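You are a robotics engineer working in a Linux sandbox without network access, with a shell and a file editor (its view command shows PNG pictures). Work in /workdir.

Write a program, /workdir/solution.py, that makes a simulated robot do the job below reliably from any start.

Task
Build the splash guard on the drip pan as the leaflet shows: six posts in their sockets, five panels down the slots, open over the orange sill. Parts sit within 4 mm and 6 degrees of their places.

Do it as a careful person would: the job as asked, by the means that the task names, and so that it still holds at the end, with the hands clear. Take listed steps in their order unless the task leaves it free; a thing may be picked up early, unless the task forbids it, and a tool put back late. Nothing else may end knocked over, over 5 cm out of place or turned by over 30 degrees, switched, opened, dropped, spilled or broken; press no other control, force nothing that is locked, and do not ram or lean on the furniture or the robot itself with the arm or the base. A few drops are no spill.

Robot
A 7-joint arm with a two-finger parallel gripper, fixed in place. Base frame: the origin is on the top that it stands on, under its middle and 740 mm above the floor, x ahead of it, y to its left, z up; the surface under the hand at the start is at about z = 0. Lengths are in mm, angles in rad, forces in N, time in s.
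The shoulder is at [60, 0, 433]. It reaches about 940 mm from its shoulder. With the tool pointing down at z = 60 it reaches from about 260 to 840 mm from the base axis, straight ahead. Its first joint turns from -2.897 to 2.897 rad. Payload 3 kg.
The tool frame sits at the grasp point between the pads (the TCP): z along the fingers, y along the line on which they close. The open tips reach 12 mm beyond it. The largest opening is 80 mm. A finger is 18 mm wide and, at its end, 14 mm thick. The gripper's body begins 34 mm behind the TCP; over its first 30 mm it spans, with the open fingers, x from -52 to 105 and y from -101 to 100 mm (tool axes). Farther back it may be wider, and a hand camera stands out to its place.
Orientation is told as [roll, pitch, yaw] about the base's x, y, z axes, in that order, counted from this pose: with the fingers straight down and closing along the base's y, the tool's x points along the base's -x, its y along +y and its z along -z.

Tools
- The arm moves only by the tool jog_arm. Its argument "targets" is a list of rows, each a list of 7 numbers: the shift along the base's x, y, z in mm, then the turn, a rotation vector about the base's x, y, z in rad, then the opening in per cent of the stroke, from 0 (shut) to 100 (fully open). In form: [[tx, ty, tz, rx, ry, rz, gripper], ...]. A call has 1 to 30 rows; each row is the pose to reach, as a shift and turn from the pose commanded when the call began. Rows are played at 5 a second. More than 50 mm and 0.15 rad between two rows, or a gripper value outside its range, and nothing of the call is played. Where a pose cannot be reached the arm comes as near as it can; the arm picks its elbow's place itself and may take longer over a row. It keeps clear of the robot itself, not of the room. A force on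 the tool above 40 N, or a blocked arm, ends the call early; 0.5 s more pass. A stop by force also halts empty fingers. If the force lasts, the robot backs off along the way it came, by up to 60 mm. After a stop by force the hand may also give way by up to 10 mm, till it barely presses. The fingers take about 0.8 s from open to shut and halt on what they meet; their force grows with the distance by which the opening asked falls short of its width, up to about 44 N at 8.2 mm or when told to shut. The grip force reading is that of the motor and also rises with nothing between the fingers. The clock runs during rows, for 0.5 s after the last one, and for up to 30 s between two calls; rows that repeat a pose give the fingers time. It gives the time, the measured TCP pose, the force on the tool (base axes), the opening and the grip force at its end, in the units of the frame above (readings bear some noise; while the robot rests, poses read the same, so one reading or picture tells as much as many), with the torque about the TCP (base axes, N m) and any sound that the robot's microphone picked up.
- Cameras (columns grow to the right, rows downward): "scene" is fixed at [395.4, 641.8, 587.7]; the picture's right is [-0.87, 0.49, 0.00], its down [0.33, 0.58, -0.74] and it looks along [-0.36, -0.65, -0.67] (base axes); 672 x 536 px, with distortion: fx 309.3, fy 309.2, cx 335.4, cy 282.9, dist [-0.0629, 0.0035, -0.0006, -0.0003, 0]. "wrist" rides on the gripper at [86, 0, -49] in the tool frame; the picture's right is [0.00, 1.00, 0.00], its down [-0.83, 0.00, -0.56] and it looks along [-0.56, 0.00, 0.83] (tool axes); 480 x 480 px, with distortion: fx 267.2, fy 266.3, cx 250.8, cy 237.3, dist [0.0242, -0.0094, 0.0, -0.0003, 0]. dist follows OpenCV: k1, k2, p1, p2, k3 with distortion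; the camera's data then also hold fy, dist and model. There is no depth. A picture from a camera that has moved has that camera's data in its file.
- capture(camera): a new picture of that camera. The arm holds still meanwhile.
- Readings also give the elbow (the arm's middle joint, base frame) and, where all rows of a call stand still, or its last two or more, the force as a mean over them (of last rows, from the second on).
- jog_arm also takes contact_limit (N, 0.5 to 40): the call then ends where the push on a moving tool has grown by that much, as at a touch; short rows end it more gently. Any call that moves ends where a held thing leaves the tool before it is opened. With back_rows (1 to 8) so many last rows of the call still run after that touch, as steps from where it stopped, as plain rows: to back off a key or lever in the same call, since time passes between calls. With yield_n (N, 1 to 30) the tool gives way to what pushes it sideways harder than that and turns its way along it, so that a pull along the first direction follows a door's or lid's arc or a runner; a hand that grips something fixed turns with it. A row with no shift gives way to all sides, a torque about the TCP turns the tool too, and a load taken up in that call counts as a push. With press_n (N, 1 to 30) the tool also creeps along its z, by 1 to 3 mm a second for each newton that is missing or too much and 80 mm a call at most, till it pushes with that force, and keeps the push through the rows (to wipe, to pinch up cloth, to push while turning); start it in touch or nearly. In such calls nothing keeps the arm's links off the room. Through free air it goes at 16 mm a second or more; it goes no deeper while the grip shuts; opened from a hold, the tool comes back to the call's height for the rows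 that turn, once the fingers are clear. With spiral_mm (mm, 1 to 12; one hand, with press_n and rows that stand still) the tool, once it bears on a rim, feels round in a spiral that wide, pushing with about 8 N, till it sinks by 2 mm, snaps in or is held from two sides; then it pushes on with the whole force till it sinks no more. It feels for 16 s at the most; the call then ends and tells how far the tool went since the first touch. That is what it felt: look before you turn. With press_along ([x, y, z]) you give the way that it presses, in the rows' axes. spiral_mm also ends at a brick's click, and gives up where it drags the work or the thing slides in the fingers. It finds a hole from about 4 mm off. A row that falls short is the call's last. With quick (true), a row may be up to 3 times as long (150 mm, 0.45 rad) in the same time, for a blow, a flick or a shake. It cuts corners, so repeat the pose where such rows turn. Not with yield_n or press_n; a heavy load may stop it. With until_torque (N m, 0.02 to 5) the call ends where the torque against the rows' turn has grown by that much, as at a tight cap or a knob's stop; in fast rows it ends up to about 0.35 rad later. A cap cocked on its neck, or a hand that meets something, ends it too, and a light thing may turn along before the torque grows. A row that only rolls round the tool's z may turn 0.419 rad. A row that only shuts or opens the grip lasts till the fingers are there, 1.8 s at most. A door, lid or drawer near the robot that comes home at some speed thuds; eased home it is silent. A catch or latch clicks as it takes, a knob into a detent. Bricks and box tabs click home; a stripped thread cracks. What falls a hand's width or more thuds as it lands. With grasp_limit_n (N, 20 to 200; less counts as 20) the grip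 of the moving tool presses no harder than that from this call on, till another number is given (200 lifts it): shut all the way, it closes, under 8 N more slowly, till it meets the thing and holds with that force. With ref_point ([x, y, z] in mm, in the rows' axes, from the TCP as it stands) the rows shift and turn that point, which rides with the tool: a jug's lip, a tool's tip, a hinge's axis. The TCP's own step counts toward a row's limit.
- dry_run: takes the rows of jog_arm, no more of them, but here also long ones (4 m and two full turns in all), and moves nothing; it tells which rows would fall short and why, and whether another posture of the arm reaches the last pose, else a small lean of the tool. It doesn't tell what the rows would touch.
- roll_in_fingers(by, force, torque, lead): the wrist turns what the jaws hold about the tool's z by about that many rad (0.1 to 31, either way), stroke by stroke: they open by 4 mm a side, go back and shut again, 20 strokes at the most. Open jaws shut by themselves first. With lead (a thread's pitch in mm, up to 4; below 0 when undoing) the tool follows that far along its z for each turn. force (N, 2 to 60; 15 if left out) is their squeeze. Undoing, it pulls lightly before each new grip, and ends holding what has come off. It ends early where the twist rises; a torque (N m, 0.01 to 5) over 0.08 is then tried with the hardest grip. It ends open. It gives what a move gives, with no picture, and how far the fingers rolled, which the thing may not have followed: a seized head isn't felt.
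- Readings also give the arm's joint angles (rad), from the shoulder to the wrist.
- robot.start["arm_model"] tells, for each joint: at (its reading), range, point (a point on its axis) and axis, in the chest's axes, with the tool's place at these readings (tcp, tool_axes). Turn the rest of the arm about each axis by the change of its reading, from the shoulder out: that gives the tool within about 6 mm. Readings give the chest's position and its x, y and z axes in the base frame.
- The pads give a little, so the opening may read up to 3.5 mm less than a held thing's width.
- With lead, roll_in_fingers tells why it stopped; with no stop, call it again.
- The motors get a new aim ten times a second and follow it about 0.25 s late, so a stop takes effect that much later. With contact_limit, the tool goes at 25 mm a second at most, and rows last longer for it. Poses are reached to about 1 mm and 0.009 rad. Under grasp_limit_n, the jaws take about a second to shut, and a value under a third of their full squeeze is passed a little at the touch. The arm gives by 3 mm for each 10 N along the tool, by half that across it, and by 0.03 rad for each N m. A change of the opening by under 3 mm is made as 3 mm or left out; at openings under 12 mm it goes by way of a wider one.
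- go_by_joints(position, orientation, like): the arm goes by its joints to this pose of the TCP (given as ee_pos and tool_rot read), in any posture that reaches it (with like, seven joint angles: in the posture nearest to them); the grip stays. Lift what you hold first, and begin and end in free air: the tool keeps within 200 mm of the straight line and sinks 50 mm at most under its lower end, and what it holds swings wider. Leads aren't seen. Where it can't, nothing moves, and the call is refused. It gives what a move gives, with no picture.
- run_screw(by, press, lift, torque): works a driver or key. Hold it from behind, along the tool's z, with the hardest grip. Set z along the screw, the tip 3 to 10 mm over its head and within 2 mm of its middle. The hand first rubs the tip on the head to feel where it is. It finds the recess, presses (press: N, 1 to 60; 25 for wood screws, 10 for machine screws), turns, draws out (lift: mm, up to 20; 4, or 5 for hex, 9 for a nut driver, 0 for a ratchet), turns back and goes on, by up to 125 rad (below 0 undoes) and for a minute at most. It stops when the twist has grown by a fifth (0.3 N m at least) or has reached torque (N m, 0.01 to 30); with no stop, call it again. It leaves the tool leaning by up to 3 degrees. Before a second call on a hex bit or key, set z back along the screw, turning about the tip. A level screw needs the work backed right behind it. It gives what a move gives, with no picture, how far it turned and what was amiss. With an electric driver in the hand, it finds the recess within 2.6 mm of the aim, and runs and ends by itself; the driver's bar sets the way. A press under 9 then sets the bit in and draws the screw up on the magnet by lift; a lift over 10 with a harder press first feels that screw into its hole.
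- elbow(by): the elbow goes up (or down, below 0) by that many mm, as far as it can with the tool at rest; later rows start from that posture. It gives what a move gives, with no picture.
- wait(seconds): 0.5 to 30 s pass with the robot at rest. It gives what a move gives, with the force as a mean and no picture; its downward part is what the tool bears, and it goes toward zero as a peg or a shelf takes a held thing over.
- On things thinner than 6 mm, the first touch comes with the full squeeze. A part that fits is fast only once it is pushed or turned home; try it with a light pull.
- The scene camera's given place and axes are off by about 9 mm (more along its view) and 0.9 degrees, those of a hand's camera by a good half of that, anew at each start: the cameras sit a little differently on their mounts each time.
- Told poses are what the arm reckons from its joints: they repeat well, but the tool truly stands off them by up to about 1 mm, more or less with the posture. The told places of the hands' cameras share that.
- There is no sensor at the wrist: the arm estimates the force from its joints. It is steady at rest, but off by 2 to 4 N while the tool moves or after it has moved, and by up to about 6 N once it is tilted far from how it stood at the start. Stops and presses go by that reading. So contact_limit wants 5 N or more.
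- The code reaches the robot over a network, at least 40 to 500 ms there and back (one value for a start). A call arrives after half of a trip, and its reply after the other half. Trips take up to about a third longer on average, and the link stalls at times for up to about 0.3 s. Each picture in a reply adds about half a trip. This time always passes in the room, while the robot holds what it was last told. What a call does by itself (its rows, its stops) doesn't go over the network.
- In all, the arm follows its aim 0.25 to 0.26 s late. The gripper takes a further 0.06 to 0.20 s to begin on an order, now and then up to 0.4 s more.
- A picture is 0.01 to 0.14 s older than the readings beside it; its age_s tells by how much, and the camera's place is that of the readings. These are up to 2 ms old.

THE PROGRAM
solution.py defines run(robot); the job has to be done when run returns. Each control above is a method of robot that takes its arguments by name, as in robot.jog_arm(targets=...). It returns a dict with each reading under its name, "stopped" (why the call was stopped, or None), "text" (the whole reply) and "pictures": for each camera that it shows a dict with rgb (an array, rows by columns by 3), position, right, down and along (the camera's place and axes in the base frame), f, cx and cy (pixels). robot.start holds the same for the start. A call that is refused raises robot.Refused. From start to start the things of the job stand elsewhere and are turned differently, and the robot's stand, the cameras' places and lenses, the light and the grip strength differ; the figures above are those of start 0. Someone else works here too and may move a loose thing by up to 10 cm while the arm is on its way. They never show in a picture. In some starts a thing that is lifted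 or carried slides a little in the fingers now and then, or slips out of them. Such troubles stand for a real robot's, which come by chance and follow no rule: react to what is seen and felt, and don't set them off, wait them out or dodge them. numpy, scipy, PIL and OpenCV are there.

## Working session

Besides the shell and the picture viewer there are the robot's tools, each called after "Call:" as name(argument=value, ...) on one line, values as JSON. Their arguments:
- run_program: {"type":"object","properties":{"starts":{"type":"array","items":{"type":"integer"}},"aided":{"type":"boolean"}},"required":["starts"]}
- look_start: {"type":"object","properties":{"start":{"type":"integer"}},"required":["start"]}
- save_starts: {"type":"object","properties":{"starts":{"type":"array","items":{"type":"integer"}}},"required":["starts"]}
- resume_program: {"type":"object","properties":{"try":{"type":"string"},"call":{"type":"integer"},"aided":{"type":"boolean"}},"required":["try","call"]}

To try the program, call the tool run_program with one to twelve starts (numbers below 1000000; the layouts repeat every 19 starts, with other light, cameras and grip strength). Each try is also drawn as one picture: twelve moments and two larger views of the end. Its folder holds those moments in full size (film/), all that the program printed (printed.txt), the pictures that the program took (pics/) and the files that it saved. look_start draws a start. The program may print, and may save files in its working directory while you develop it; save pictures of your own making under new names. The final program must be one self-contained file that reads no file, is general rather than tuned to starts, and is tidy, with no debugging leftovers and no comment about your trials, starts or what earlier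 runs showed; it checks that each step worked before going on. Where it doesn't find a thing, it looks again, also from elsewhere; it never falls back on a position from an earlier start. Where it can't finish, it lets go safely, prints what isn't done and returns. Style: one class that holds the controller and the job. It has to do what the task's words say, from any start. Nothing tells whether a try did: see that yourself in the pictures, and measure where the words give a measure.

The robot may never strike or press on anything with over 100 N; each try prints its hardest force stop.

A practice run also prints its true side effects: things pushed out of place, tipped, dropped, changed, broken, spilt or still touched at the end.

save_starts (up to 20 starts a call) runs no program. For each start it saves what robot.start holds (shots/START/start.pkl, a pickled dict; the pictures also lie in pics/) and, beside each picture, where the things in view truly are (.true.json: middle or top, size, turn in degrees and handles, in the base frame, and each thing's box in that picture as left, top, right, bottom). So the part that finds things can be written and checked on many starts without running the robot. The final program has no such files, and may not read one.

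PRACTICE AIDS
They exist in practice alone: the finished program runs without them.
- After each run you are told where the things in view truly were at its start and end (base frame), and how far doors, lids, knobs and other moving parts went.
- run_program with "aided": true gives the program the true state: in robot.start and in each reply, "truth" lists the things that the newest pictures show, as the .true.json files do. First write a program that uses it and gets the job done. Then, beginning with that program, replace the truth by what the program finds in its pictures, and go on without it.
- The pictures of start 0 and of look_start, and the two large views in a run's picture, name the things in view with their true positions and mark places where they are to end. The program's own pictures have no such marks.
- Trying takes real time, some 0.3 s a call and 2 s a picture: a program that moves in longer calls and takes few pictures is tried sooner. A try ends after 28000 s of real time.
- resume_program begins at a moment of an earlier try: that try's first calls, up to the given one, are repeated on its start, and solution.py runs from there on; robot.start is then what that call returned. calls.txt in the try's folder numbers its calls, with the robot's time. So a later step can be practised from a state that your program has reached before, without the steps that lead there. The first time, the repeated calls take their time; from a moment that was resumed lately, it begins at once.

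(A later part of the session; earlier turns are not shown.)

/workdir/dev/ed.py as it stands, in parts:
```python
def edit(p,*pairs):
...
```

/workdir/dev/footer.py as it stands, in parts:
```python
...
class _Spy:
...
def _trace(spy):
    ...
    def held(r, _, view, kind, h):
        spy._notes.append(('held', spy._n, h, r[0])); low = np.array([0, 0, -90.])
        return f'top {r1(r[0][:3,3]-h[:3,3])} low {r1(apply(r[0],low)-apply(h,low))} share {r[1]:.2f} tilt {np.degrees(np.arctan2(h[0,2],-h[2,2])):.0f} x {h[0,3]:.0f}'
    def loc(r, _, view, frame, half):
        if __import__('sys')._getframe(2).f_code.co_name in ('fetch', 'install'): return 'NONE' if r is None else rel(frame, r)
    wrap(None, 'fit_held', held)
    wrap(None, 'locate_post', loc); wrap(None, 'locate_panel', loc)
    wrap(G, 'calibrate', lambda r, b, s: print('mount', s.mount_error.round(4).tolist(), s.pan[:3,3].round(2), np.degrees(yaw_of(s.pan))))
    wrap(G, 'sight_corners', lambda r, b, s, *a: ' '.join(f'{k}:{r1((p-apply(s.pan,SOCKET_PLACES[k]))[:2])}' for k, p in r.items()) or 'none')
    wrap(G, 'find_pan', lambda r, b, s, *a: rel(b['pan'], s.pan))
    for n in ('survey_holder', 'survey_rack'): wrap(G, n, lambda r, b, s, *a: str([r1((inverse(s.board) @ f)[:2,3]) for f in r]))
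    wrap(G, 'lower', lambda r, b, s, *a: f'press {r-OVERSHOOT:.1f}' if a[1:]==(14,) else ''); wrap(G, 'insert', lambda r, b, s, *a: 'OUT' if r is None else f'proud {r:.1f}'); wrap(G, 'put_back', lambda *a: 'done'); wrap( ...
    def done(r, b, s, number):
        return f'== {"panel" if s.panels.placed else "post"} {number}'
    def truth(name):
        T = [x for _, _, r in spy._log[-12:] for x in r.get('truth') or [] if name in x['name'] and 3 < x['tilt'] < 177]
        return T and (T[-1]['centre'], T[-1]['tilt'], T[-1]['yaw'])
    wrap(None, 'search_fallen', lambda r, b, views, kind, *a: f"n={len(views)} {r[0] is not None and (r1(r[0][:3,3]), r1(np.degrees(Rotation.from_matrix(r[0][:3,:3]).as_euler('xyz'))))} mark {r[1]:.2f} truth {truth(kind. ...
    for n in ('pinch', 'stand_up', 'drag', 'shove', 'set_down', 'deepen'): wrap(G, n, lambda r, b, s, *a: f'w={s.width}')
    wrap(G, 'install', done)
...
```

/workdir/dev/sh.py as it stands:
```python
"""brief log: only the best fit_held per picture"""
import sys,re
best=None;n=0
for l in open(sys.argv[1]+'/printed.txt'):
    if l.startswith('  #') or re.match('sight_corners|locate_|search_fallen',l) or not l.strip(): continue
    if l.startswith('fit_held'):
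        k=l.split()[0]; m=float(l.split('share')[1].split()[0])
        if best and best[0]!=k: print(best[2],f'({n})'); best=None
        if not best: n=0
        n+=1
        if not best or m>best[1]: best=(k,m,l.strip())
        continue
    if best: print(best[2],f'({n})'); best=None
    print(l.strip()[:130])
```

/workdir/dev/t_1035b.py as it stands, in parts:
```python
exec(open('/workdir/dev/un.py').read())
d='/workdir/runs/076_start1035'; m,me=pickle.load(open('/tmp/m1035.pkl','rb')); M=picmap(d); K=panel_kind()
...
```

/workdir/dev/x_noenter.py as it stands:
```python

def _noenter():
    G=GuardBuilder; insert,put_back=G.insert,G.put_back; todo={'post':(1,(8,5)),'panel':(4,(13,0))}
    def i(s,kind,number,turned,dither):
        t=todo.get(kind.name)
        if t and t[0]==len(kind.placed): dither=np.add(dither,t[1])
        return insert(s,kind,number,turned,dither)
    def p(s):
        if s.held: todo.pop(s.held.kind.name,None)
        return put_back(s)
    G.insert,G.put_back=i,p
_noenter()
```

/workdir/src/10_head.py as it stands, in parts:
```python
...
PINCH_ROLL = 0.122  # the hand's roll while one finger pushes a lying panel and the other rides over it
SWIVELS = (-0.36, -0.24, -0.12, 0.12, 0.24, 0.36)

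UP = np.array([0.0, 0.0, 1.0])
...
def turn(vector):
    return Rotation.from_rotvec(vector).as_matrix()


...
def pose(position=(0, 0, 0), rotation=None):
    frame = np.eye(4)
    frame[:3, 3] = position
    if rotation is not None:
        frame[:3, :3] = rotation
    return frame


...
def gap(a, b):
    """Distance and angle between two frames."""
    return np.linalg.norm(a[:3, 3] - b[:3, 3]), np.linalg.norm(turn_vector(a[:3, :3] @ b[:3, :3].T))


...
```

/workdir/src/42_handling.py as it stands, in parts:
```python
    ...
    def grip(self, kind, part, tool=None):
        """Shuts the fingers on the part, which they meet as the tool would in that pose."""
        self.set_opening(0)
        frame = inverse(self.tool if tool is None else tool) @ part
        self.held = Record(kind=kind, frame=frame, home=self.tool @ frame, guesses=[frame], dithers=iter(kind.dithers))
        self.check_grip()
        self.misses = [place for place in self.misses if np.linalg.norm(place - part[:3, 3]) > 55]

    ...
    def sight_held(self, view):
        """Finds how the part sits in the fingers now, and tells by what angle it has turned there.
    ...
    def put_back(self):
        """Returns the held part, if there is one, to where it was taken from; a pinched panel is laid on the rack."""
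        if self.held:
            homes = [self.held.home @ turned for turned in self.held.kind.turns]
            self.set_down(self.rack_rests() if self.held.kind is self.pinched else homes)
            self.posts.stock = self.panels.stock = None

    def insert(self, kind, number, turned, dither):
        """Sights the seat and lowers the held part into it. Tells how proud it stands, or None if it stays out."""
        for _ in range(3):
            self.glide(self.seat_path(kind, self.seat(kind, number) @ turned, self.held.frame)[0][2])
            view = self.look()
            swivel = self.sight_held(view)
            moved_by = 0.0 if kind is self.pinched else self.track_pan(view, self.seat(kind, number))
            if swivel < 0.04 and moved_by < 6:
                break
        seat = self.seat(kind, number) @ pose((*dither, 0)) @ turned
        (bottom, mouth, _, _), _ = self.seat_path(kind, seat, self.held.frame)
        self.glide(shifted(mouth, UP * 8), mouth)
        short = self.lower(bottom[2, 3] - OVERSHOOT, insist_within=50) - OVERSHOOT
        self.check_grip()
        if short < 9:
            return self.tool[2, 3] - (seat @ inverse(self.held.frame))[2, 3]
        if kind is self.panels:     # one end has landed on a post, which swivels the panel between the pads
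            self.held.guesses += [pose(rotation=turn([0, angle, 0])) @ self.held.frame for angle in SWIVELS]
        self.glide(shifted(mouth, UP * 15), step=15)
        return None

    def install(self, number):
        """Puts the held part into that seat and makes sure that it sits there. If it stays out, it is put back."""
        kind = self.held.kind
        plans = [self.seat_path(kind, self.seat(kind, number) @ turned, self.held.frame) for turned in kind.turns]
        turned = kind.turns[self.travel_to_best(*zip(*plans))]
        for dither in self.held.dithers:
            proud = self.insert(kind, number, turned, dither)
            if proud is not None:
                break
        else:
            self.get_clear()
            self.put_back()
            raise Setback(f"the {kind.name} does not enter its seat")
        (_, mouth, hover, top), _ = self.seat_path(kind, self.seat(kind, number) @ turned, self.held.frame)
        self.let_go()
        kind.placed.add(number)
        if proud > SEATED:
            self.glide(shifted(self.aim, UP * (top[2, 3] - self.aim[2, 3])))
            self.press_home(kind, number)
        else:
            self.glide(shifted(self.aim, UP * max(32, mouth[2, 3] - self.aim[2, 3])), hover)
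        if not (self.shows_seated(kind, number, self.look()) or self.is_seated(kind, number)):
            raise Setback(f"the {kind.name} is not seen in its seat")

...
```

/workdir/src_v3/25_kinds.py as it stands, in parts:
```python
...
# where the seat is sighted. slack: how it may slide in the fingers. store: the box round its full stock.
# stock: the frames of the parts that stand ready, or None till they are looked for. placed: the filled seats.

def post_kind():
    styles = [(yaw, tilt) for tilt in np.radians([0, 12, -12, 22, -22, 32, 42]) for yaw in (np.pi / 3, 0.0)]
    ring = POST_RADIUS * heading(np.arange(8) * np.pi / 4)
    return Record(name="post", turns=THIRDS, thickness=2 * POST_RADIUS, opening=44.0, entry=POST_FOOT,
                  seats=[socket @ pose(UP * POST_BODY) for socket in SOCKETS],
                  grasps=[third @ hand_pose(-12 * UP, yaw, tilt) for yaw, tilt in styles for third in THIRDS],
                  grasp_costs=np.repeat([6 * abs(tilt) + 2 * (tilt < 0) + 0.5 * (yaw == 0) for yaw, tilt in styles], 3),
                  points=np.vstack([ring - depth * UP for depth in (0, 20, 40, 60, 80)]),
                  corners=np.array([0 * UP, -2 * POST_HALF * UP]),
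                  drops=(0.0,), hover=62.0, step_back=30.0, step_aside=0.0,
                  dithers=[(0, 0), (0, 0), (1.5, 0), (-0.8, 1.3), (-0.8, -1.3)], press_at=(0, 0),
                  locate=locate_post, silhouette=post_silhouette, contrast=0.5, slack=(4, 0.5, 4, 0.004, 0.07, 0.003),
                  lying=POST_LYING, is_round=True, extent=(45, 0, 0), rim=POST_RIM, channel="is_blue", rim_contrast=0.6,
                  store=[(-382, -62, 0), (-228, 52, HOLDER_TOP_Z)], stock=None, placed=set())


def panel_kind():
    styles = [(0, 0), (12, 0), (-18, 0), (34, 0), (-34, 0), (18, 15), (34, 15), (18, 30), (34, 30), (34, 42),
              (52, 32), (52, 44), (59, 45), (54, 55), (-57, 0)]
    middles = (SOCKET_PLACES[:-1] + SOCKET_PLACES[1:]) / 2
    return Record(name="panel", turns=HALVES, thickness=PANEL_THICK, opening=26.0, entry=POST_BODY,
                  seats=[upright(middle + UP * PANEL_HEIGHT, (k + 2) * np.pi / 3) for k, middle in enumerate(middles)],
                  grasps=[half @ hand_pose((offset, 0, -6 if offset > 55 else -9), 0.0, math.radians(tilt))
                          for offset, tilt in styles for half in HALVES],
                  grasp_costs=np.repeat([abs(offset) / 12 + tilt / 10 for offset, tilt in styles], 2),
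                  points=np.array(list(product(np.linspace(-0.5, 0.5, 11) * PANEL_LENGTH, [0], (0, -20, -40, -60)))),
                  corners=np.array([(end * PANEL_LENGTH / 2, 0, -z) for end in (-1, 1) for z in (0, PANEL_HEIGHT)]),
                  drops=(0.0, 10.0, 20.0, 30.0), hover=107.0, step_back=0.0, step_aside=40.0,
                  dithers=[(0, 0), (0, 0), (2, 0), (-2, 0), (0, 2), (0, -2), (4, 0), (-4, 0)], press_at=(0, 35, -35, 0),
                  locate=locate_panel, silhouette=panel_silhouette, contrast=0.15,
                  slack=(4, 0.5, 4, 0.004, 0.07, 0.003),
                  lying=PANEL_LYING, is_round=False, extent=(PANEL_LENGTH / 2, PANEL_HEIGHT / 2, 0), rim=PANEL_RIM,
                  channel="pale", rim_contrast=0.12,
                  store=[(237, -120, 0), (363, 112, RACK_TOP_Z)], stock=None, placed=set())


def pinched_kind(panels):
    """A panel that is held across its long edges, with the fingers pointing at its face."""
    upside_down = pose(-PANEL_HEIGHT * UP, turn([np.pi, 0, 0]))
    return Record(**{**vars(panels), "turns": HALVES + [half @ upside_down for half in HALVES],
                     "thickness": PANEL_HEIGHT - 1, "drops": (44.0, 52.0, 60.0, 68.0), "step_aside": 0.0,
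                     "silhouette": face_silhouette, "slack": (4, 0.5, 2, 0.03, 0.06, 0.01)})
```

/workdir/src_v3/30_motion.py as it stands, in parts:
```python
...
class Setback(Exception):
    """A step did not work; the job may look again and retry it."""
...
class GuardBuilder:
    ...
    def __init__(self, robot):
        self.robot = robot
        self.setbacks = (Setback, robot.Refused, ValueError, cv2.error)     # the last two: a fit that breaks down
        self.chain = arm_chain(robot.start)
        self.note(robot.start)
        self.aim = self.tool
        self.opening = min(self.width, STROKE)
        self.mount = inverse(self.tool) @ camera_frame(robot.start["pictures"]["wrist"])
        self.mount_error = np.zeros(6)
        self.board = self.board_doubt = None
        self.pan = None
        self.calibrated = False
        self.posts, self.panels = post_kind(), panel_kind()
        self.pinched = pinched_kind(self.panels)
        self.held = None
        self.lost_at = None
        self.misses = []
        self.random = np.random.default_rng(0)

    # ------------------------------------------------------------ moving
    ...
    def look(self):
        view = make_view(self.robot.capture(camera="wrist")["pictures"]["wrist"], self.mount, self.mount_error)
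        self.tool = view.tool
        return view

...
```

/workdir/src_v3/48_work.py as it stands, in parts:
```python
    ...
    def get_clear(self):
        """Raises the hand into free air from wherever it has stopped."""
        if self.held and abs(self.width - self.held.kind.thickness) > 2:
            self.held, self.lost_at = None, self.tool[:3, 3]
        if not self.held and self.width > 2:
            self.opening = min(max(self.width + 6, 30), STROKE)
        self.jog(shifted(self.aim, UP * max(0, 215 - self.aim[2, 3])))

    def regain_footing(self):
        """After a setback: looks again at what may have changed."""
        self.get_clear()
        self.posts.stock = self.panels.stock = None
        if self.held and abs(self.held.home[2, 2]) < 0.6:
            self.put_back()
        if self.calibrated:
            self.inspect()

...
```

```bash
cd /workdir && sed -i "s/wrap(G, 'lower', lambda r, b, s, \*a:/wrap(G, 'lower', lambda r, b, s, *a, **k:/" dev/footer.py && python3 dev/sh.py runs/080_start20 | grep -v 'Traceback\|File\|say(\|TypeError'; python3 - <<'EOF'
import sys; sys.path.insert(0,'/workdir/dev')
from ed import edit
edit('/workdir/src/48_work.py',
('''"""After a setback: looks again at what may have changed."""''','''"""After a setback: puts back a part that was lying or has swivelled; looks again at what may have changed."""'''),
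('''        if self.held and abs(self.held.home[2, 2]) < 0.6:
''','''        if self.held and (abs(self.held.home[2, 2]) < 0.6 or gap(self.held.frame, self.held.guesses[0])[1] > 0.2):
'''))
edit('/workdir/src/10_head.py',('SWIVELS = (-0.36, -0.24, -0.12, 0.12, 0.24, 0.36)\n','SWIVELS = (-0.36, -0.24, -0.12, 0.12, 0.24, 0.36)   # how far a panel may turn in the fingers if an end meets a post\n'))
edit('/workdir/src/42_handling.py',('        if kind is self.panels:     # one end has landed on a post, which swivels the panel between the pads\n','        if kind is self.panels:\n'))
EOF
python3 dev/wrap.py
```

```text
find_pan@3 [0.5, 1.4, 0.0] [0.0, 0.0, -0.1]
inspect@3 {0, 1, 2, 3, 4, 5} {0, 2, 3, 4}
survey_rack@5 [[299.0, -99.6]]
fit_held@14 top [0.7, -0.0, 0.2] low [0.5, 0.1, 0.2] share 0.66 tilt 0 x 0 (1)
fit_held@19 top [0.2, 0.1, -0.5] low [0.1, -0.0, -0.5] share 0.64 tilt 0 x 1 (1)
insert@22 OUT
fit_held@24 top [-0.5, 0.0, -1.2] low [3.3, 0.0, -0.4] share 0.58 tilt 14 x 3 (7)
fit_held@26 top [-0.0, 0.0, 0.7] low [3.5, 0.0, 1.4] share 0.67 tilt 12 x 3 (8)
insert@29 OUT
fit_held@31 top [0.4, -0.1, 1.5] low [-6.4, 0.1, 0.1] share 0.68 tilt 9 x 3 (9)
fit_held@33 top [1.5, -0.2, 1.8] low [-16.0, -0.0, -0.6] share 0.71 tilt 2 x 1 (10)
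insert@36 OUT
fit_held@38 top [2.0, -0.0, 0.8] low [-16.9, 0.1, -2.1] share 0.69 tilt 2 x 1 (15)
insert@41 OUT
fit_held@43 top [-0.8, 0.0, -0.3] low [5.5, 0.0, 2.0] share 0.67 tilt 22 x 4 (10)
insert@46 OUT
fit_held@48 top [0.7, -0.2, 1.2] low [-8.7, -0.2, -2.1] share 0.68 tilt 16 x 4 (12)
fit_held@50 top [0.1, -0.0, -0.1] low [-0.3, -0.1, -0.3] share 0.66 tilt 23 x 5 (13)
fit_held@52 top [3.9, 0.1, 0.4] low [-8.7, -0.1, -3.7] share 0.66 tilt 14 x 3 (14)
insert@55 OUT
fit_held@57 top [-2.3, -0.1, -0.6] low [-4.2, -0.0, -1.4] share 0.66 tilt 22 x 7 (18)
fit_held@59 top [4.0, 0.2, 0.5] low [-10.7, 0.1, -4.5] share 0.70 tilt 14 x 3 (18)
insert@62 OUT
fit_held@64 top [-2.4, -0.1, -0.2] low [-3.6, -0.0, -0.7] share 0.66 tilt 24 x 7 (18)
fit_held@66 top [-2.4, -0.1, -0.0] low [-3.9, -0.2, -0.7] share 0.67 tilt 24 x 7 (17)
fit_held@68 top [-0.3, 0.0, -0.1] low [0.9, 0.0, 0.5] share 0.66 tilt 27 x 5 (18)
insert@71 OUT
ODD 79 ["out of reach, approached as far as the arm can: row 2 (row 2: the arm would meet the robot's body; short by 0.0 mm and 0.
set_down@81 w=22.0
put_back@81 done
Setback: the panel does not enter its seat.
find_pan@84 [-1.2, 1.7, 0.0] [0.0, 0.0, -0.0]
inspect@84 {0, 1, 2, 3, 4, 5} {0, 2, 3, 4}
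survey_rack@88 [[298.3, -99.7]]
fit_held@99 top [0.2, -0.0, -0.1] low [-0.2, 0.1, -0.1] share 0.61 tilt 0 x 0 (1)
fit_held@104 top [0.1, 0.0, -0.2] low [0.2, -0.1, -0.2] share 0.63 tilt 0 x 0 (1)
insert@106 proud 0.6
install@109 == panel 1
find_pan@111 [0.0, 1.5, 0.0] [0.0, 0.0, -0.0]
inspect@111 {0, 1, 2, 3, 4, 5} {0, 1, 2, 3, 4}
The splash guard is built.
cpu 108
```

```bash
cd /workdir && python3 - <<'EOF'
import sys; sys.path.insert(0,'/workdir/dev')
from ed import edit
import shutil
shutil.copy('src_v3/48_work.py','src/48_work.py'); shutil.copy('src_v3/10_head.py','src/10_head.py')
edit('src/42_handling.py',
(', guesses=[frame], dithers=iter(kind.dithers))',', guesses=[frame])'),
('''        if kind is self.panels:
            self.held.guesses += [pose(rotation=turn([0, angle, 0])) @ self.held.frame for angle in SWIVELS]
''',''),
(('        for dither in self.held.dithers:','        (_, mouth, hover, top)'),'''        for _ in range(kind.tries):
            proud = self.insert(kind, number, turned, kind.dithers[self.failed_entries % len(kind.dithers)])
            if proud is not None:
                break
            self.failed_entries += 1
        else:
            self.held.guesses += [pose(rotation=turn([0, angle, 0])) @ self.held.frame for angle in kind.swivels]
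            self.sight_held(self.look())
            self.get_clear()
            self.put_back()
            raise Setback(f"the {kind.name} does not enter its seat")
        self.failed_entries = 0
'''))
edit('src/30_motion.py',('''        self.misses = []
''','''        self.misses = []
        self.failed_entries = 0
'''))
edit('src/25_kinds.py',
('''# stock: the frames''','''# dithers: shifts of the aim, one for each try. tries: how many with one grip. swivels: how a miss may turn it there.
# stock: the frames'''),
('''(-0.8, -1.3)], press_at=(0, 0),
''','''(-0.8, -1.3)], tries=5, swivels=(), press_at=(0, 0),
'''),
('''(4, 0), (-4, 0)], press_at=(0, 35, -35, 0),
''','''(4, 0), (-4, 0)], tries=1,
                  swivels=(-0.26, -0.14, 0.14, 0.26), press_at=(0, 35, -35, 0),
'''),
('''"silhouette": face_silhouette, "slack": (4, 0.5, 2, 0.03, 0.06, 0.01)})''','''"tries": 8, "swivels": (), "silhouette": face_silhouette, "slack": (4, 0.5, 2, 0.03, 0.06, 0.01)})'''))
edit('dev/x_noenter.py',("todo={'post':(1,(8,5)),'panel':(4,(13,0))}","todo={}"),
("        t=todo.get","        if not todo: todo.update(x=0,panel=(int(RNG.integers(5)),RNG.choice([-1,1])*np.array([(7,0),(12,0),(0,6),(5,5)][RNG.integers(4)]))); print('MISAIM',todo)\n        t=todo.get"))
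EOF
python3 dev/wrap.py; python3 dev/mk.py extra=dev/x_noenter.py
```

```text
DROPS=[]
STOP=99
RESUME=None
```

Call:
run_program(starts=[35,139,140,141,147], aided=true)

```text
start 35: the program ran to its end; ended at 424 s after 287 calls; force stops 0; side effects: none; picture: runs/081_start35/film.png
truly, at the start (base frame, mm): hexagonal drip pan middle [433.0, -197.0, 27.0], turned 87.0 degrees; slotted corner post middle [803.0, -265.0, 60.0], turned 180.0 degrees; slotted corner post middle [738.0, -265.0, 60.0], turned -155.0 degrees; slotted corner post middle [673.0, -265.0, 60.0], turned -130.0 degrees; slotted corner post middle [803.0, -355.0, 60.0], turned -105.0 degrees; slotted corner post middle [738.0, -355.0, 60.0], turned -80.0 degrees; slotted corner post middle [673.0, -355.0, 60.0], turned -55.0 degrees; guard panel middle [133.0, -215.0, 48.0], turned 180.0 degrees; guard panel middle [133.0, -263.0, 48.0], turned 180.0 degrees; guard panel middle [133.0, -311.0, 48.0], turned 180.0 degrees; guard panel middle [133.0, -359.0, 48.0], turned 180.0 degrees; guard panel middle [133.0, -407.0, 48.0], turned 180.0 degrees; splash guard kit board middle [433.0, -315.0, 14.0], turned 180.0 degrees; splash guard leaflet middle [433.0, -583.0, 133.0], turned 180.0 degrees
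truly, at the end (base frame, mm): hexagonal drip pan middle [431.0, -197.0, 27.0], turned 87.0 degrees; slotted corner post middle [318.0, -124.0, 66.0], turned 27.0 degrees; slotted corner post middle [311.0, -259.0, 66.0], turned -152.0 degrees; slotted corner post middle [425.0, -332.0, 66.0], turned 147.0 degrees; slotted corner post middle [438.0, -62.0, 66.0], turned 87.0 degrees; slotted corner post middle [551.0, -135.0, 66.0], turned -93.0 degrees; slotted corner post middle [545.0, -270.0, 66.0], turned -33.0 degrees; guard panel middle [495.0, -99.0, 72.0], turned -33.0 degrees; guard panel middle [377.0, -93.0, 72.0], turned -153.0 degrees; guard panel middle [314.0, -191.0, 72.0], turned -93.0 degrees; guard panel middle [368.0, -295.0, 72.0], turned -33.0 degrees; guard panel middle [485.0, -301.0, 72.0], turned -153.0 degrees; splash guard kit board middle [433.0, -315.0, 14.0], turned 180.0 degrees; splash guard leaflet middle [433.0, -583.0, 133.0], turned 180.0 degrees

start 139: the program ran to its end; ended at 461 s after 277 calls; force stops 0; side effects: none; picture: runs/081_start139/film.png
truly, at the start (base frame, mm): hexagonal drip pan middle [444.0, 59.0, 27.0], turned 46.0 degrees; slotted corner post middle [720.0, 345.0, 60.0], turned -135.0 degrees; slotted corner post middle [674.0, 299.0, 60.0], turned -110.0 degrees; slotted corner post middle [628.0, 253.0, 60.0], turned -85.0 degrees; slotted corner post middle [783.0, 281.0, 60.0], turned -60.0 degrees; slotted corner post middle [738.0, 235.0, 60.0], turned -35.0 degrees; slotted corner post middle [692.0, 189.0, 60.0], turned -10.0 degrees; guard panel middle [211.0, -93.0, 48.0], turned -135.0 degrees; guard panel middle [245.0, -127.0, 48.0], turned -135.0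 degrees; guard panel middle [279.0, -161.0, 48.0], turned -135.0 degrees; guard panel middle [312.0, -195.0, 48.0], turned -135.0 degrees; guard panel middle [346.0, -229.0, 48.0], turned -135.0 degrees; splash guard kit board middle [494.0, 48.0, 14.0], turned -135.0 degrees; splash guard leaflet middle [683.0, -141.0, 133.0], turned -135.0 degrees
truly, at the end (base frame, mm): hexagonal drip pan middle [444.0, 59.0, 27.0], turned 46.0 degrees; slotted corner post middle [313.0, 93.0, 66.0], turned 46.0 degrees; slotted corner post middle [350.0, -37.0, 66.0], turned 106.0 degrees; slotted corner post middle [480.0, -71.0, 66.0], turned 166.0 degrees; slotted corner post middle [407.0, 189.0, 66.0], turned -14.0 degrees; slotted corner post middle [538.0, 156.0, 66.0], turned -74.0 degrees; slotted corner post middle [575.0, 26.0, 66.0], turned -14.0 degrees; guard panel middle [472.0, 172.0, 72.0], turned 166.0 degrees; guard panel middle [360.0, 141.0, 72.0], turned 46.0 degrees; guard panel middle [331.0, 28.0, 72.0], turned 106.0 degrees; guard panel middle [557.0, 91.0, 72.0], turned -74.0 degrees; guard panel middle [415.0, -54.0, 72.0], turned -14.0 degrees; splash guard kit board middle [494.0, 48.0, 14.0], turned -135.0 degrees; splash guard leaflet middle [683.0, -141.0, 133.0], turned -135.0 degrees

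start 140: the program ran to its end; ended at 402 s after 265 calls; force stops 0; side effects: none; picture: runs/081_start140/film.png
truly, at the start (base frame, mm): hexagonal drip pan middle [401.0, -185.0, 27.0], turned -2.0 degrees; slotted corner post middle [803.0, -265.0, 60.0], turned 180.0 degrees; slotted corner post middle [738.0, -265.0, 60.0], turned -155.0 degrees; slotted corner post middle [673.0, -265.0, 60.0], turned -130.0 degrees; slotted corner post middle [803.0, -355.0, 60.0], turned -105.0 degrees; slotted corner post middle [738.0, -355.0, 60.0], turned -80.0 degrees; slotted corner post middle [673.0, -355.0, 60.0], turned -55.0 degrees; guard panel middle [133.0, -215.0, 48.0], turned 180.0 degrees; guard panel middle [133.0, -263.0, 48.0], turned 180.0 degrees; guard panel middle [133.0, -311.0, 48.0], turned 180.0 degrees; guard panel middle [133.0, -359.0, 48.0], turned 180.0 degrees; guard panel middle [133.0, -407.0, 48.0], turned 180.0 degrees; splash guard kit board middle [433.0, -315.0, 14.0], turned 180.0 degrees
truly, at the end (base frame, mm): hexagonal drip pan middle [401.0, -186.0, 27.0], turned -2.0 degrees; slotted corner post middle [474.0, -72.0, 66.0], turned 58.0 degrees; slotted corner post middle [536.0, -191.0, 66.0], turned -122.0 degrees; slotted corner post middle [464.0, -305.0, 66.0], turned 178.0 degrees; slotted corner post middle [338.0, -66.0, 66.0], turned 118.0 degrees; slotted corner post middle [266.0, -180.0, 66.0], turned 58.0 degrees; slotted corner post middle [329.0, -300.0, 66.0], turned -123.0 degrees; guard panel middle [406.0, -69.0, 72.0], turned 178.0 degrees; guard panel middle [505.0, -131.0, 72.0], turned -62.0 degrees; guard panel middle [302.0, -124.0, 72.0], turned -122.0 degrees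; guard panel middle [298.0, -241.0, 72.0], turned 118.0 degrees; guard panel middle [501.0, -248.0, 72.0], turned -122.0 degrees; splash guard kit board middle [433.0, -315.0, 14.0], turned 180.0 degrees; splash guard leaflet middle [433.0, -583.0, 133.0], turned 180.0 degrees

start 141: the program ran to its end; ended at 521 s after 278 calls; force stops 0; side effects: none; picture: runs/081_start141/film.png
truly, at the start (base frame, mm): hexagonal drip pan middle [476.0, 152.0, 27.0], turned -64.0 degrees; slotted corner post middle [755.0, 380.0, 60.0], turned -135.0 degrees; slotted corner post middle [709.0, 334.0, 60.0], turned -110.0 degrees; slotted corner post middle [663.0, 288.0, 60.0], turned -85.0 degrees; slotted corner post middle [819.0, 317.0, 60.0], turned -60.0 degrees; slotted corner post middle [773.0, 271.0, 60.0], turned -35.0 degrees; slotted corner post middle [727.0, 225.0, 60.0], turned -10.0 degrees; guard panel middle [246.0, -58.0, 48.0], turned -135.0 degrees; guard panel middle [280.0, -92.0, 48.0], turned -135.0 degrees; guard panel middle [314.0, -126.0, 48.0], turned -135.0 degrees; guard panel middle [348.0, -160.0, 48.0], turned -135.0 degrees; guard panel middle [382.0, -194.0, 48.0], turned -135.0 degrees; splash guard kit board middle [529.0, 83.0, 14.0], turned -135.0 degrees
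truly, at the end (base frame, mm): hexagonal drip pan middle [477.0, 152.0, 27.0], turned -64.0 degrees; slotted corner post middle [342.0, 162.0, 66.0], turned 56.0 degrees; slotted corner post middle [401.0, 40.0, 66.0], turned 116.0 degrees; slotted corner post middle [535.0, 31.0, 66.0], turned 176.0 degrees; slotted corner post middle [418.0, 274.0, 66.0], turned -124.0 degrees; slotted corner post middle [552.0, 264.0, 66.0], turned -64.0 degrees; slotted corner post middle [612.0, 142.0, 66.0], turned -4.0 degrees; guard panel middle [380.0, 218.0, 72.0], turned -124.0 degrees; guard panel middle [485.0, 269.0, 72.0], turned -4.0 degrees; guard panel middle [582.0, 203.0, 72.0], turned 116.0 degrees; guard panel middle [468.0, 36.0, 72.0], turned -4.0 degrees; guard panel middle [573.0, 86.0, 72.0], turned -124.0 degrees; splash guard kit board middle [529.0, 83.0, 14.0], turned -135.0 degrees; splash guard leaflet middle [718.0, -106.0, 133.0], turned -135.0 degrees

start 147: the program ran to its end; ended at 466 s after 310 calls; force stops 0; side effects: none; picture: runs/081_start147/film.png
truly, at the start (base frame, mm): hexagonal drip pan middle [384.0, 73.0, 27.0], turned -54.0 degrees; slotted corner post middle [685.0, 310.0, 60.0], turned -135.0 degrees; slotted corner post middle [639.0, 264.0, 60.0], turned -110.0 degrees; slotted corner post middle [593.0, 218.0, 60.0], turned -85.0 degrees; slotted corner post middle [748.0, 246.0, 60.0], turned -60.0 degrees; slotted corner post middle [702.0, 200.0, 60.0], turned -35.0 degrees; slotted corner post middle [656.0, 154.0, 60.0], turned -10.0 degrees; guard panel middle [175.0, -129.0, 48.0], turned -135.0 degrees; guard panel middle [209.0, -163.0, 48.0], turned -135.0 degrees; guard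 panel middle [243.0, -197.0, 48.0], turned -135.0 degrees; guard panel middle [277.0, -231.0, 48.0], turned -135.0 degrees; guard panel middle [311.0, -264.0, 48.0], turned -135.0 degrees; splash guard kit board middle [458.0, 13.0, 14.0], turned -135.0 degrees; splash guard leaflet middle [647.0, -177.0, 133.0], turned -135.0 degrees
truly, at the end (base frame, mm): hexagonal drip pan middle [385.0, 73.0, 27.0], turned -54.0 degrees; slotted corner post middle [251.0, 59.0, 66.0], turned 66.0 degrees; slotted corner post middle [330.0, -50.0, 66.0], turned 126.0 degrees; slotted corner post middle [464.0, -37.0, 66.0], turned -175.0 degrees; slotted corner post middle [306.0, 182.0, 66.0], turned -114.0 degrees; slotted corner post middle [441.0, 196.0, 66.0], turned -54.0 degrees; slotted corner post middle [520.0, 86.0, 66.0], turned 6.0 degrees; guard panel middle [373.0, 189.0, 72.0], turned -174.0 degrees; guard panel middle [481.0, 141.0, 72.0], turned -54.0 degrees; guard panel middle [278.0, 121.0, 72.0], turned -114.0 degrees; guard panel middle [397.0, -43.0, 72.0], turned -174.0 degrees; guard panel middle [492.0, 25.0, 72.0], turned -114.0 degrees; splash guard kit board middle [459.0, 12.0, 14.0], turned -135.0 degrees
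```

```bash
cd /workdir && for s in 35 139 140 141 147; do echo "== $s"; python3 dev/sh.py runs/081_start$s | grep -A1 'MISAIM\|OUT\|Setback\|Traceback' | grep -v '^--\|find_pan\|proud'; done
```

```text
== 35
MISAIM {'x': 0, 'panel': (3, array([ 0, -6]))}
fit_held@31 top [0.1, -0.0, -0.1] low [0.1, -0.1, -0.1] share 0.58 tilt 0 x 0 (1)
Setback: stopped in row 4: the held thing left the tool; the commanded pose is now the measured one.
insert@220 OUT
fit_held@221 top [-1.3, -0.0, -0.1] low [11.3, -0.0, 0.8] share 0.60 tilt 8 x 1 (5)
Setback: the panel does not enter its seat.
Setback: stopped in row 3: the held thing left the tool; the commanded pose is now the measured one.
== 139
MISAIM {'x': 0, 'panel': (0, array([-12,   0]))}
fit_held@30 top [0.1, -0.1, -0.0] low [0.1, -0.0, -0.0] share 0.57 tilt 0 x 1 (1)
insert@151 OUT
fit_held@152 top [0.5, -0.1, -0.7] low [-6.4, -0.1, 0.9] share 0.74 tilt -15 x -4 (5)
Setback: the panel does not enter its seat.
== 140
MISAIM {'x': 0, 'panel': (4, array([12,  0]))}
fit_held@32 top [0.1, 0.1, -0.1] low [0.3, -0.1, -0.1] share 0.52 tilt 0 x 1 (1)
insert@230 OUT
fit_held@231 top [-0.3, -0.0, -0.2] low [4.0, -0.1, -0.3] share 0.66 tilt 0 x -0 (5)
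Setback: the panel does not enter its seat.
== 141
MISAIM {'x': 0, 'panel': (2, array([-7,  0]))}
fit_held@30 top [0.0, 0.0, -0.0] low [0.1, -0.0, -0.0] share 0.62 tilt 0 x 1 (1)
Setback: stopped in row 4: the held thing left the tool; the commanded pose is now the measured one.
insert@200 OUT
fit_held@201 top [-0.6, -0.1, -0.6] low [4.2, -0.0, -1.4] share 0.68 tilt -8 x -1 (5)
Setback: the panel does not enter its seat.
== 147
MISAIM {'x': 0, 'panel': (4, array([-12,   0]))}
fit_held@30 top [0.1, 0.1, -0.0] low [0.2, -0.0, -0.0] share 0.52 tilt 0 x 0 (1)
insert@230 OUT
fit_held@231 top [0.2, 0.0, -0.2] low [0.1, -0.1, -0.4] share 0.72 tilt 46 x 46 (5)
Setback: the panel does not enter its seat.
Setback: no posture of the arm gets there.
insert@267 OUT
fit_held@268 top [-5.8, 0.0, 6.8] low [-13.3, -0.1, 0.3] share 0.74 tilt 37 x 50 (5)
Setback: the panel does not enter its seat.
```

```bash
cd /workdir && python3 dev/sh.py runs/081_start147 | tail -32; grep '^  #2\(5[0-9]\|6[0-8]\) \|sight_corners@26' runs/081_start147/printed.txt | sed 's/ q=\[[^]]*\]//' | cut -c1-120; cat dev/slides.py
```

```text
insert@230 OUT
fit_held@231 top [0.2, 0.0, -0.2] low [0.1, -0.1, -0.4] share 0.72 tilt 46 x 46 (5)
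set_down@240 w=22.3
put_back@240 done
Setback: the panel does not enter its seat.
find_pan@243 [-1.1, 0.0, 0.0] [0.0, 0.0, -0.1]
inspect@243 {0, 1, 2, 3, 4, 5} {0, 1, 2, 4}
survey_rack@245 [[300.5, -96.6]]
Setback: no posture of the arm gets there.
find_pan@248 [-0.3, 0.1, 0.0] [0.0, 0.0, 0.2]
inspect@248 {0, 1, 2, 3, 4, 5} {0, 1, 2, 4}
survey_rack@250 [[300.5, -96.6]]
fit_held@259 top [-0.3, 0.5, 0.2] low [-0.7, 0.6, -0.3] share 0.70 tilt 45 x 46 (1)
fit_held@263 top [-0.0, -0.2, -2.3] low [0.0, -0.1, -2.3] share 0.65 tilt 45 x 46 (1)
insert@267 OUT
fit_held@268 top [-5.8, 0.0, 6.8] low [-13.3, -0.1, 0.3] share 0.74 tilt 37 x 50 (5)
ODD 278 ["out of reach, approached as far as the arm can: row 1 (row 1: the arm would meet the robot's body; short by 8.0 mm and 0
set_down@279 w=22.3
put_back@279 done
Setback: the panel does not enter its seat.
find_pan@282 [-0.8, -0.1, 0.0] [0.0, 0.0, 0.0]
inspect@282 {0, 1, 2, 3, 4, 5} {0, 1, 2, 4}
survey_rack@284 [[303.5, -100.3]]
fit_held@293 top [-0.5, 0.5, 0.6] low [-1.7, 0.6, -0.7] share 0.70 tilt 45 x 46 (1)
fit_held@297 top [0.0, -0.1, 0.0] low [-0.1, 0.1, -0.1] share 0.62 tilt 46 x 45 (1)
insert@299 proud 27.6
lower@306 press 2.2
install@308 == panel 3
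find_pan@310 [-1.0, -0.2, 0.0] [0.0, 0.0, -0.0]
inspect@310 {0, 1, 2, 3, 4, 5} {0, 1, 2, 3, 4}
The splash guard is built.
cpu 54
  #250 capture {'camera': 'wrist'}
  #251 go_ t=371.1 p=[322.0, -146.7, 210.4] F=[0.1, 0.7, -1.5] w=36.2 dq=0.05 
  #252 dry_run every row is in reach
  #253 jog t=372.6 p=[321.8, -146.8, 210.3] F=[0.1, 0.7, -1.4] w=26.2 
  #254 capture {'camera': 'wrist'}
  #255 jog t=374.8 p=[219.4, -90.2, 112.1] F=[0.5, -0.2, 0.4] w=26.2 
  #256 jog t=376.9 p=[220.0, -90.2, 82.0] F=[1.0, -0.4, 0.8] w=26.2 
  #257 jog t=378.1 p=[218.4, -89.1, 81.9] F=[-2.3, 3.8, 0.2] w=2.2 
  #258 jog t=380.3 p=[321.1, -147.1, 210.3] F=[0.7, -2.1, 0.1] w=2.2 
  #259 capture {'camera': 'wrist'}
  #260 go_ t=383.4 p=[428.5, 237.0, 223.4] F=[1.7, -0.5, -2.0] w=2.2 dq=0.01 
  #261 dry_run every row is in reach
  #262 jog t=384.7 p=[428.9, 237.1, 213.2] F=[0.6, -0.8, -1.3] w=2.2 
  #263 capture {'camera': 'wrist'}
sight_corners@263 2:[-0.6, -1.5] 3:[-0.5, -1.4] 4:[-0.2, -1.5] 5:[-0.4, -0.8]
  #264 jog t=387.1 p=[430.7, 195.4, 196.4] F=[0.5, -1.4, -3.3] w=2.2 
  #265 jog t=391.5 p=[430.6, 195.3, 130.5] F=[1.2, 0.8, 0.3] w=2.2 stopped in row 19: the force on the tool changed by a
  #266 jog t=392.5 p=[430.7, 195.3, 130.7] F=[0.0, 0.1, 1.3] w=2.2 stopped in row 2: the force on the tool changed by as
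  #267 jog t=394.7 p=[430.7, 195.3, 210.9] F=[1.7, 0.0, -2.4] w=2.2 
  #268 capture {'camera': 'wrist'}
"""true in-hand offsets against the program's belief: python3 dev/slides.py rundir..."""
exec(open('/workdir/dev/ld.py').read())
for d in sys.argv[1:]:
    try: L=pickle.load(open(d+'/log.pkl','rb')); N=pickle.load(open(d+'/notes.pkl','rb'))
    except Exception: continue
    S=shots(L); rows=[]; out=[]
    for note in N:
        if note[0]!='held' or note[1] not in S: continue
        _,n,before,after=note; pic,tool,w,truth=S[n]
        if not truth: continue
        tool=make_view(pic,mnt(L)).tool if 'wrist' in L[0][2]['pictures'] else tool
        name,mid=('post',51) if w>15 else ('panel',40)
        c=[t for t in truth if name in t['name']]
        if not c: continue
        t=min(c,key=lambda t:np.linalg.norm(t['centre']-apply(tool@before,-mid*UP)))
        e0=(t['centre']-apply(tool@before,-mid*UP))@tool[:3,:3]; e1=(t['centre']-apply(tool@after,-mid*UP))@tool[:3,:3]
        tl=lambda f: np.degrees(np.arccos(np.clip((tool@f)[2,2],-1,1)))
        rows.append(np.r_[e0,e1])
        if max(np.abs(e0).max(),np.abs(e1).max())>2.2 or abs(t['tilt']-tl(before))>2 or abs(t['tilt']-tl(after))>2: out.append(f"   {n} {name} before {e0.round(1)} after {e1.round(1)} tilt true {t['tilt']} believed {tl(before):.0f}->{tl(after):.0f}")
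    if rows: print(d[5:],len(rows),'rms',np.sqrt((np.array(rows)**2).mean(0)).round(1)); print('\n'.join(out),end='\n' if out else '')
```

```bash
cd /workdir && cat src/*.py > solution.py && python3 dev/wrap.py; python3 -m pyflakes solution.py 2>&1 | head; grep -n "DEV\|truth\|pickle\|open(" solution.py
```

```text
python3.13: No module named pyflakes
```

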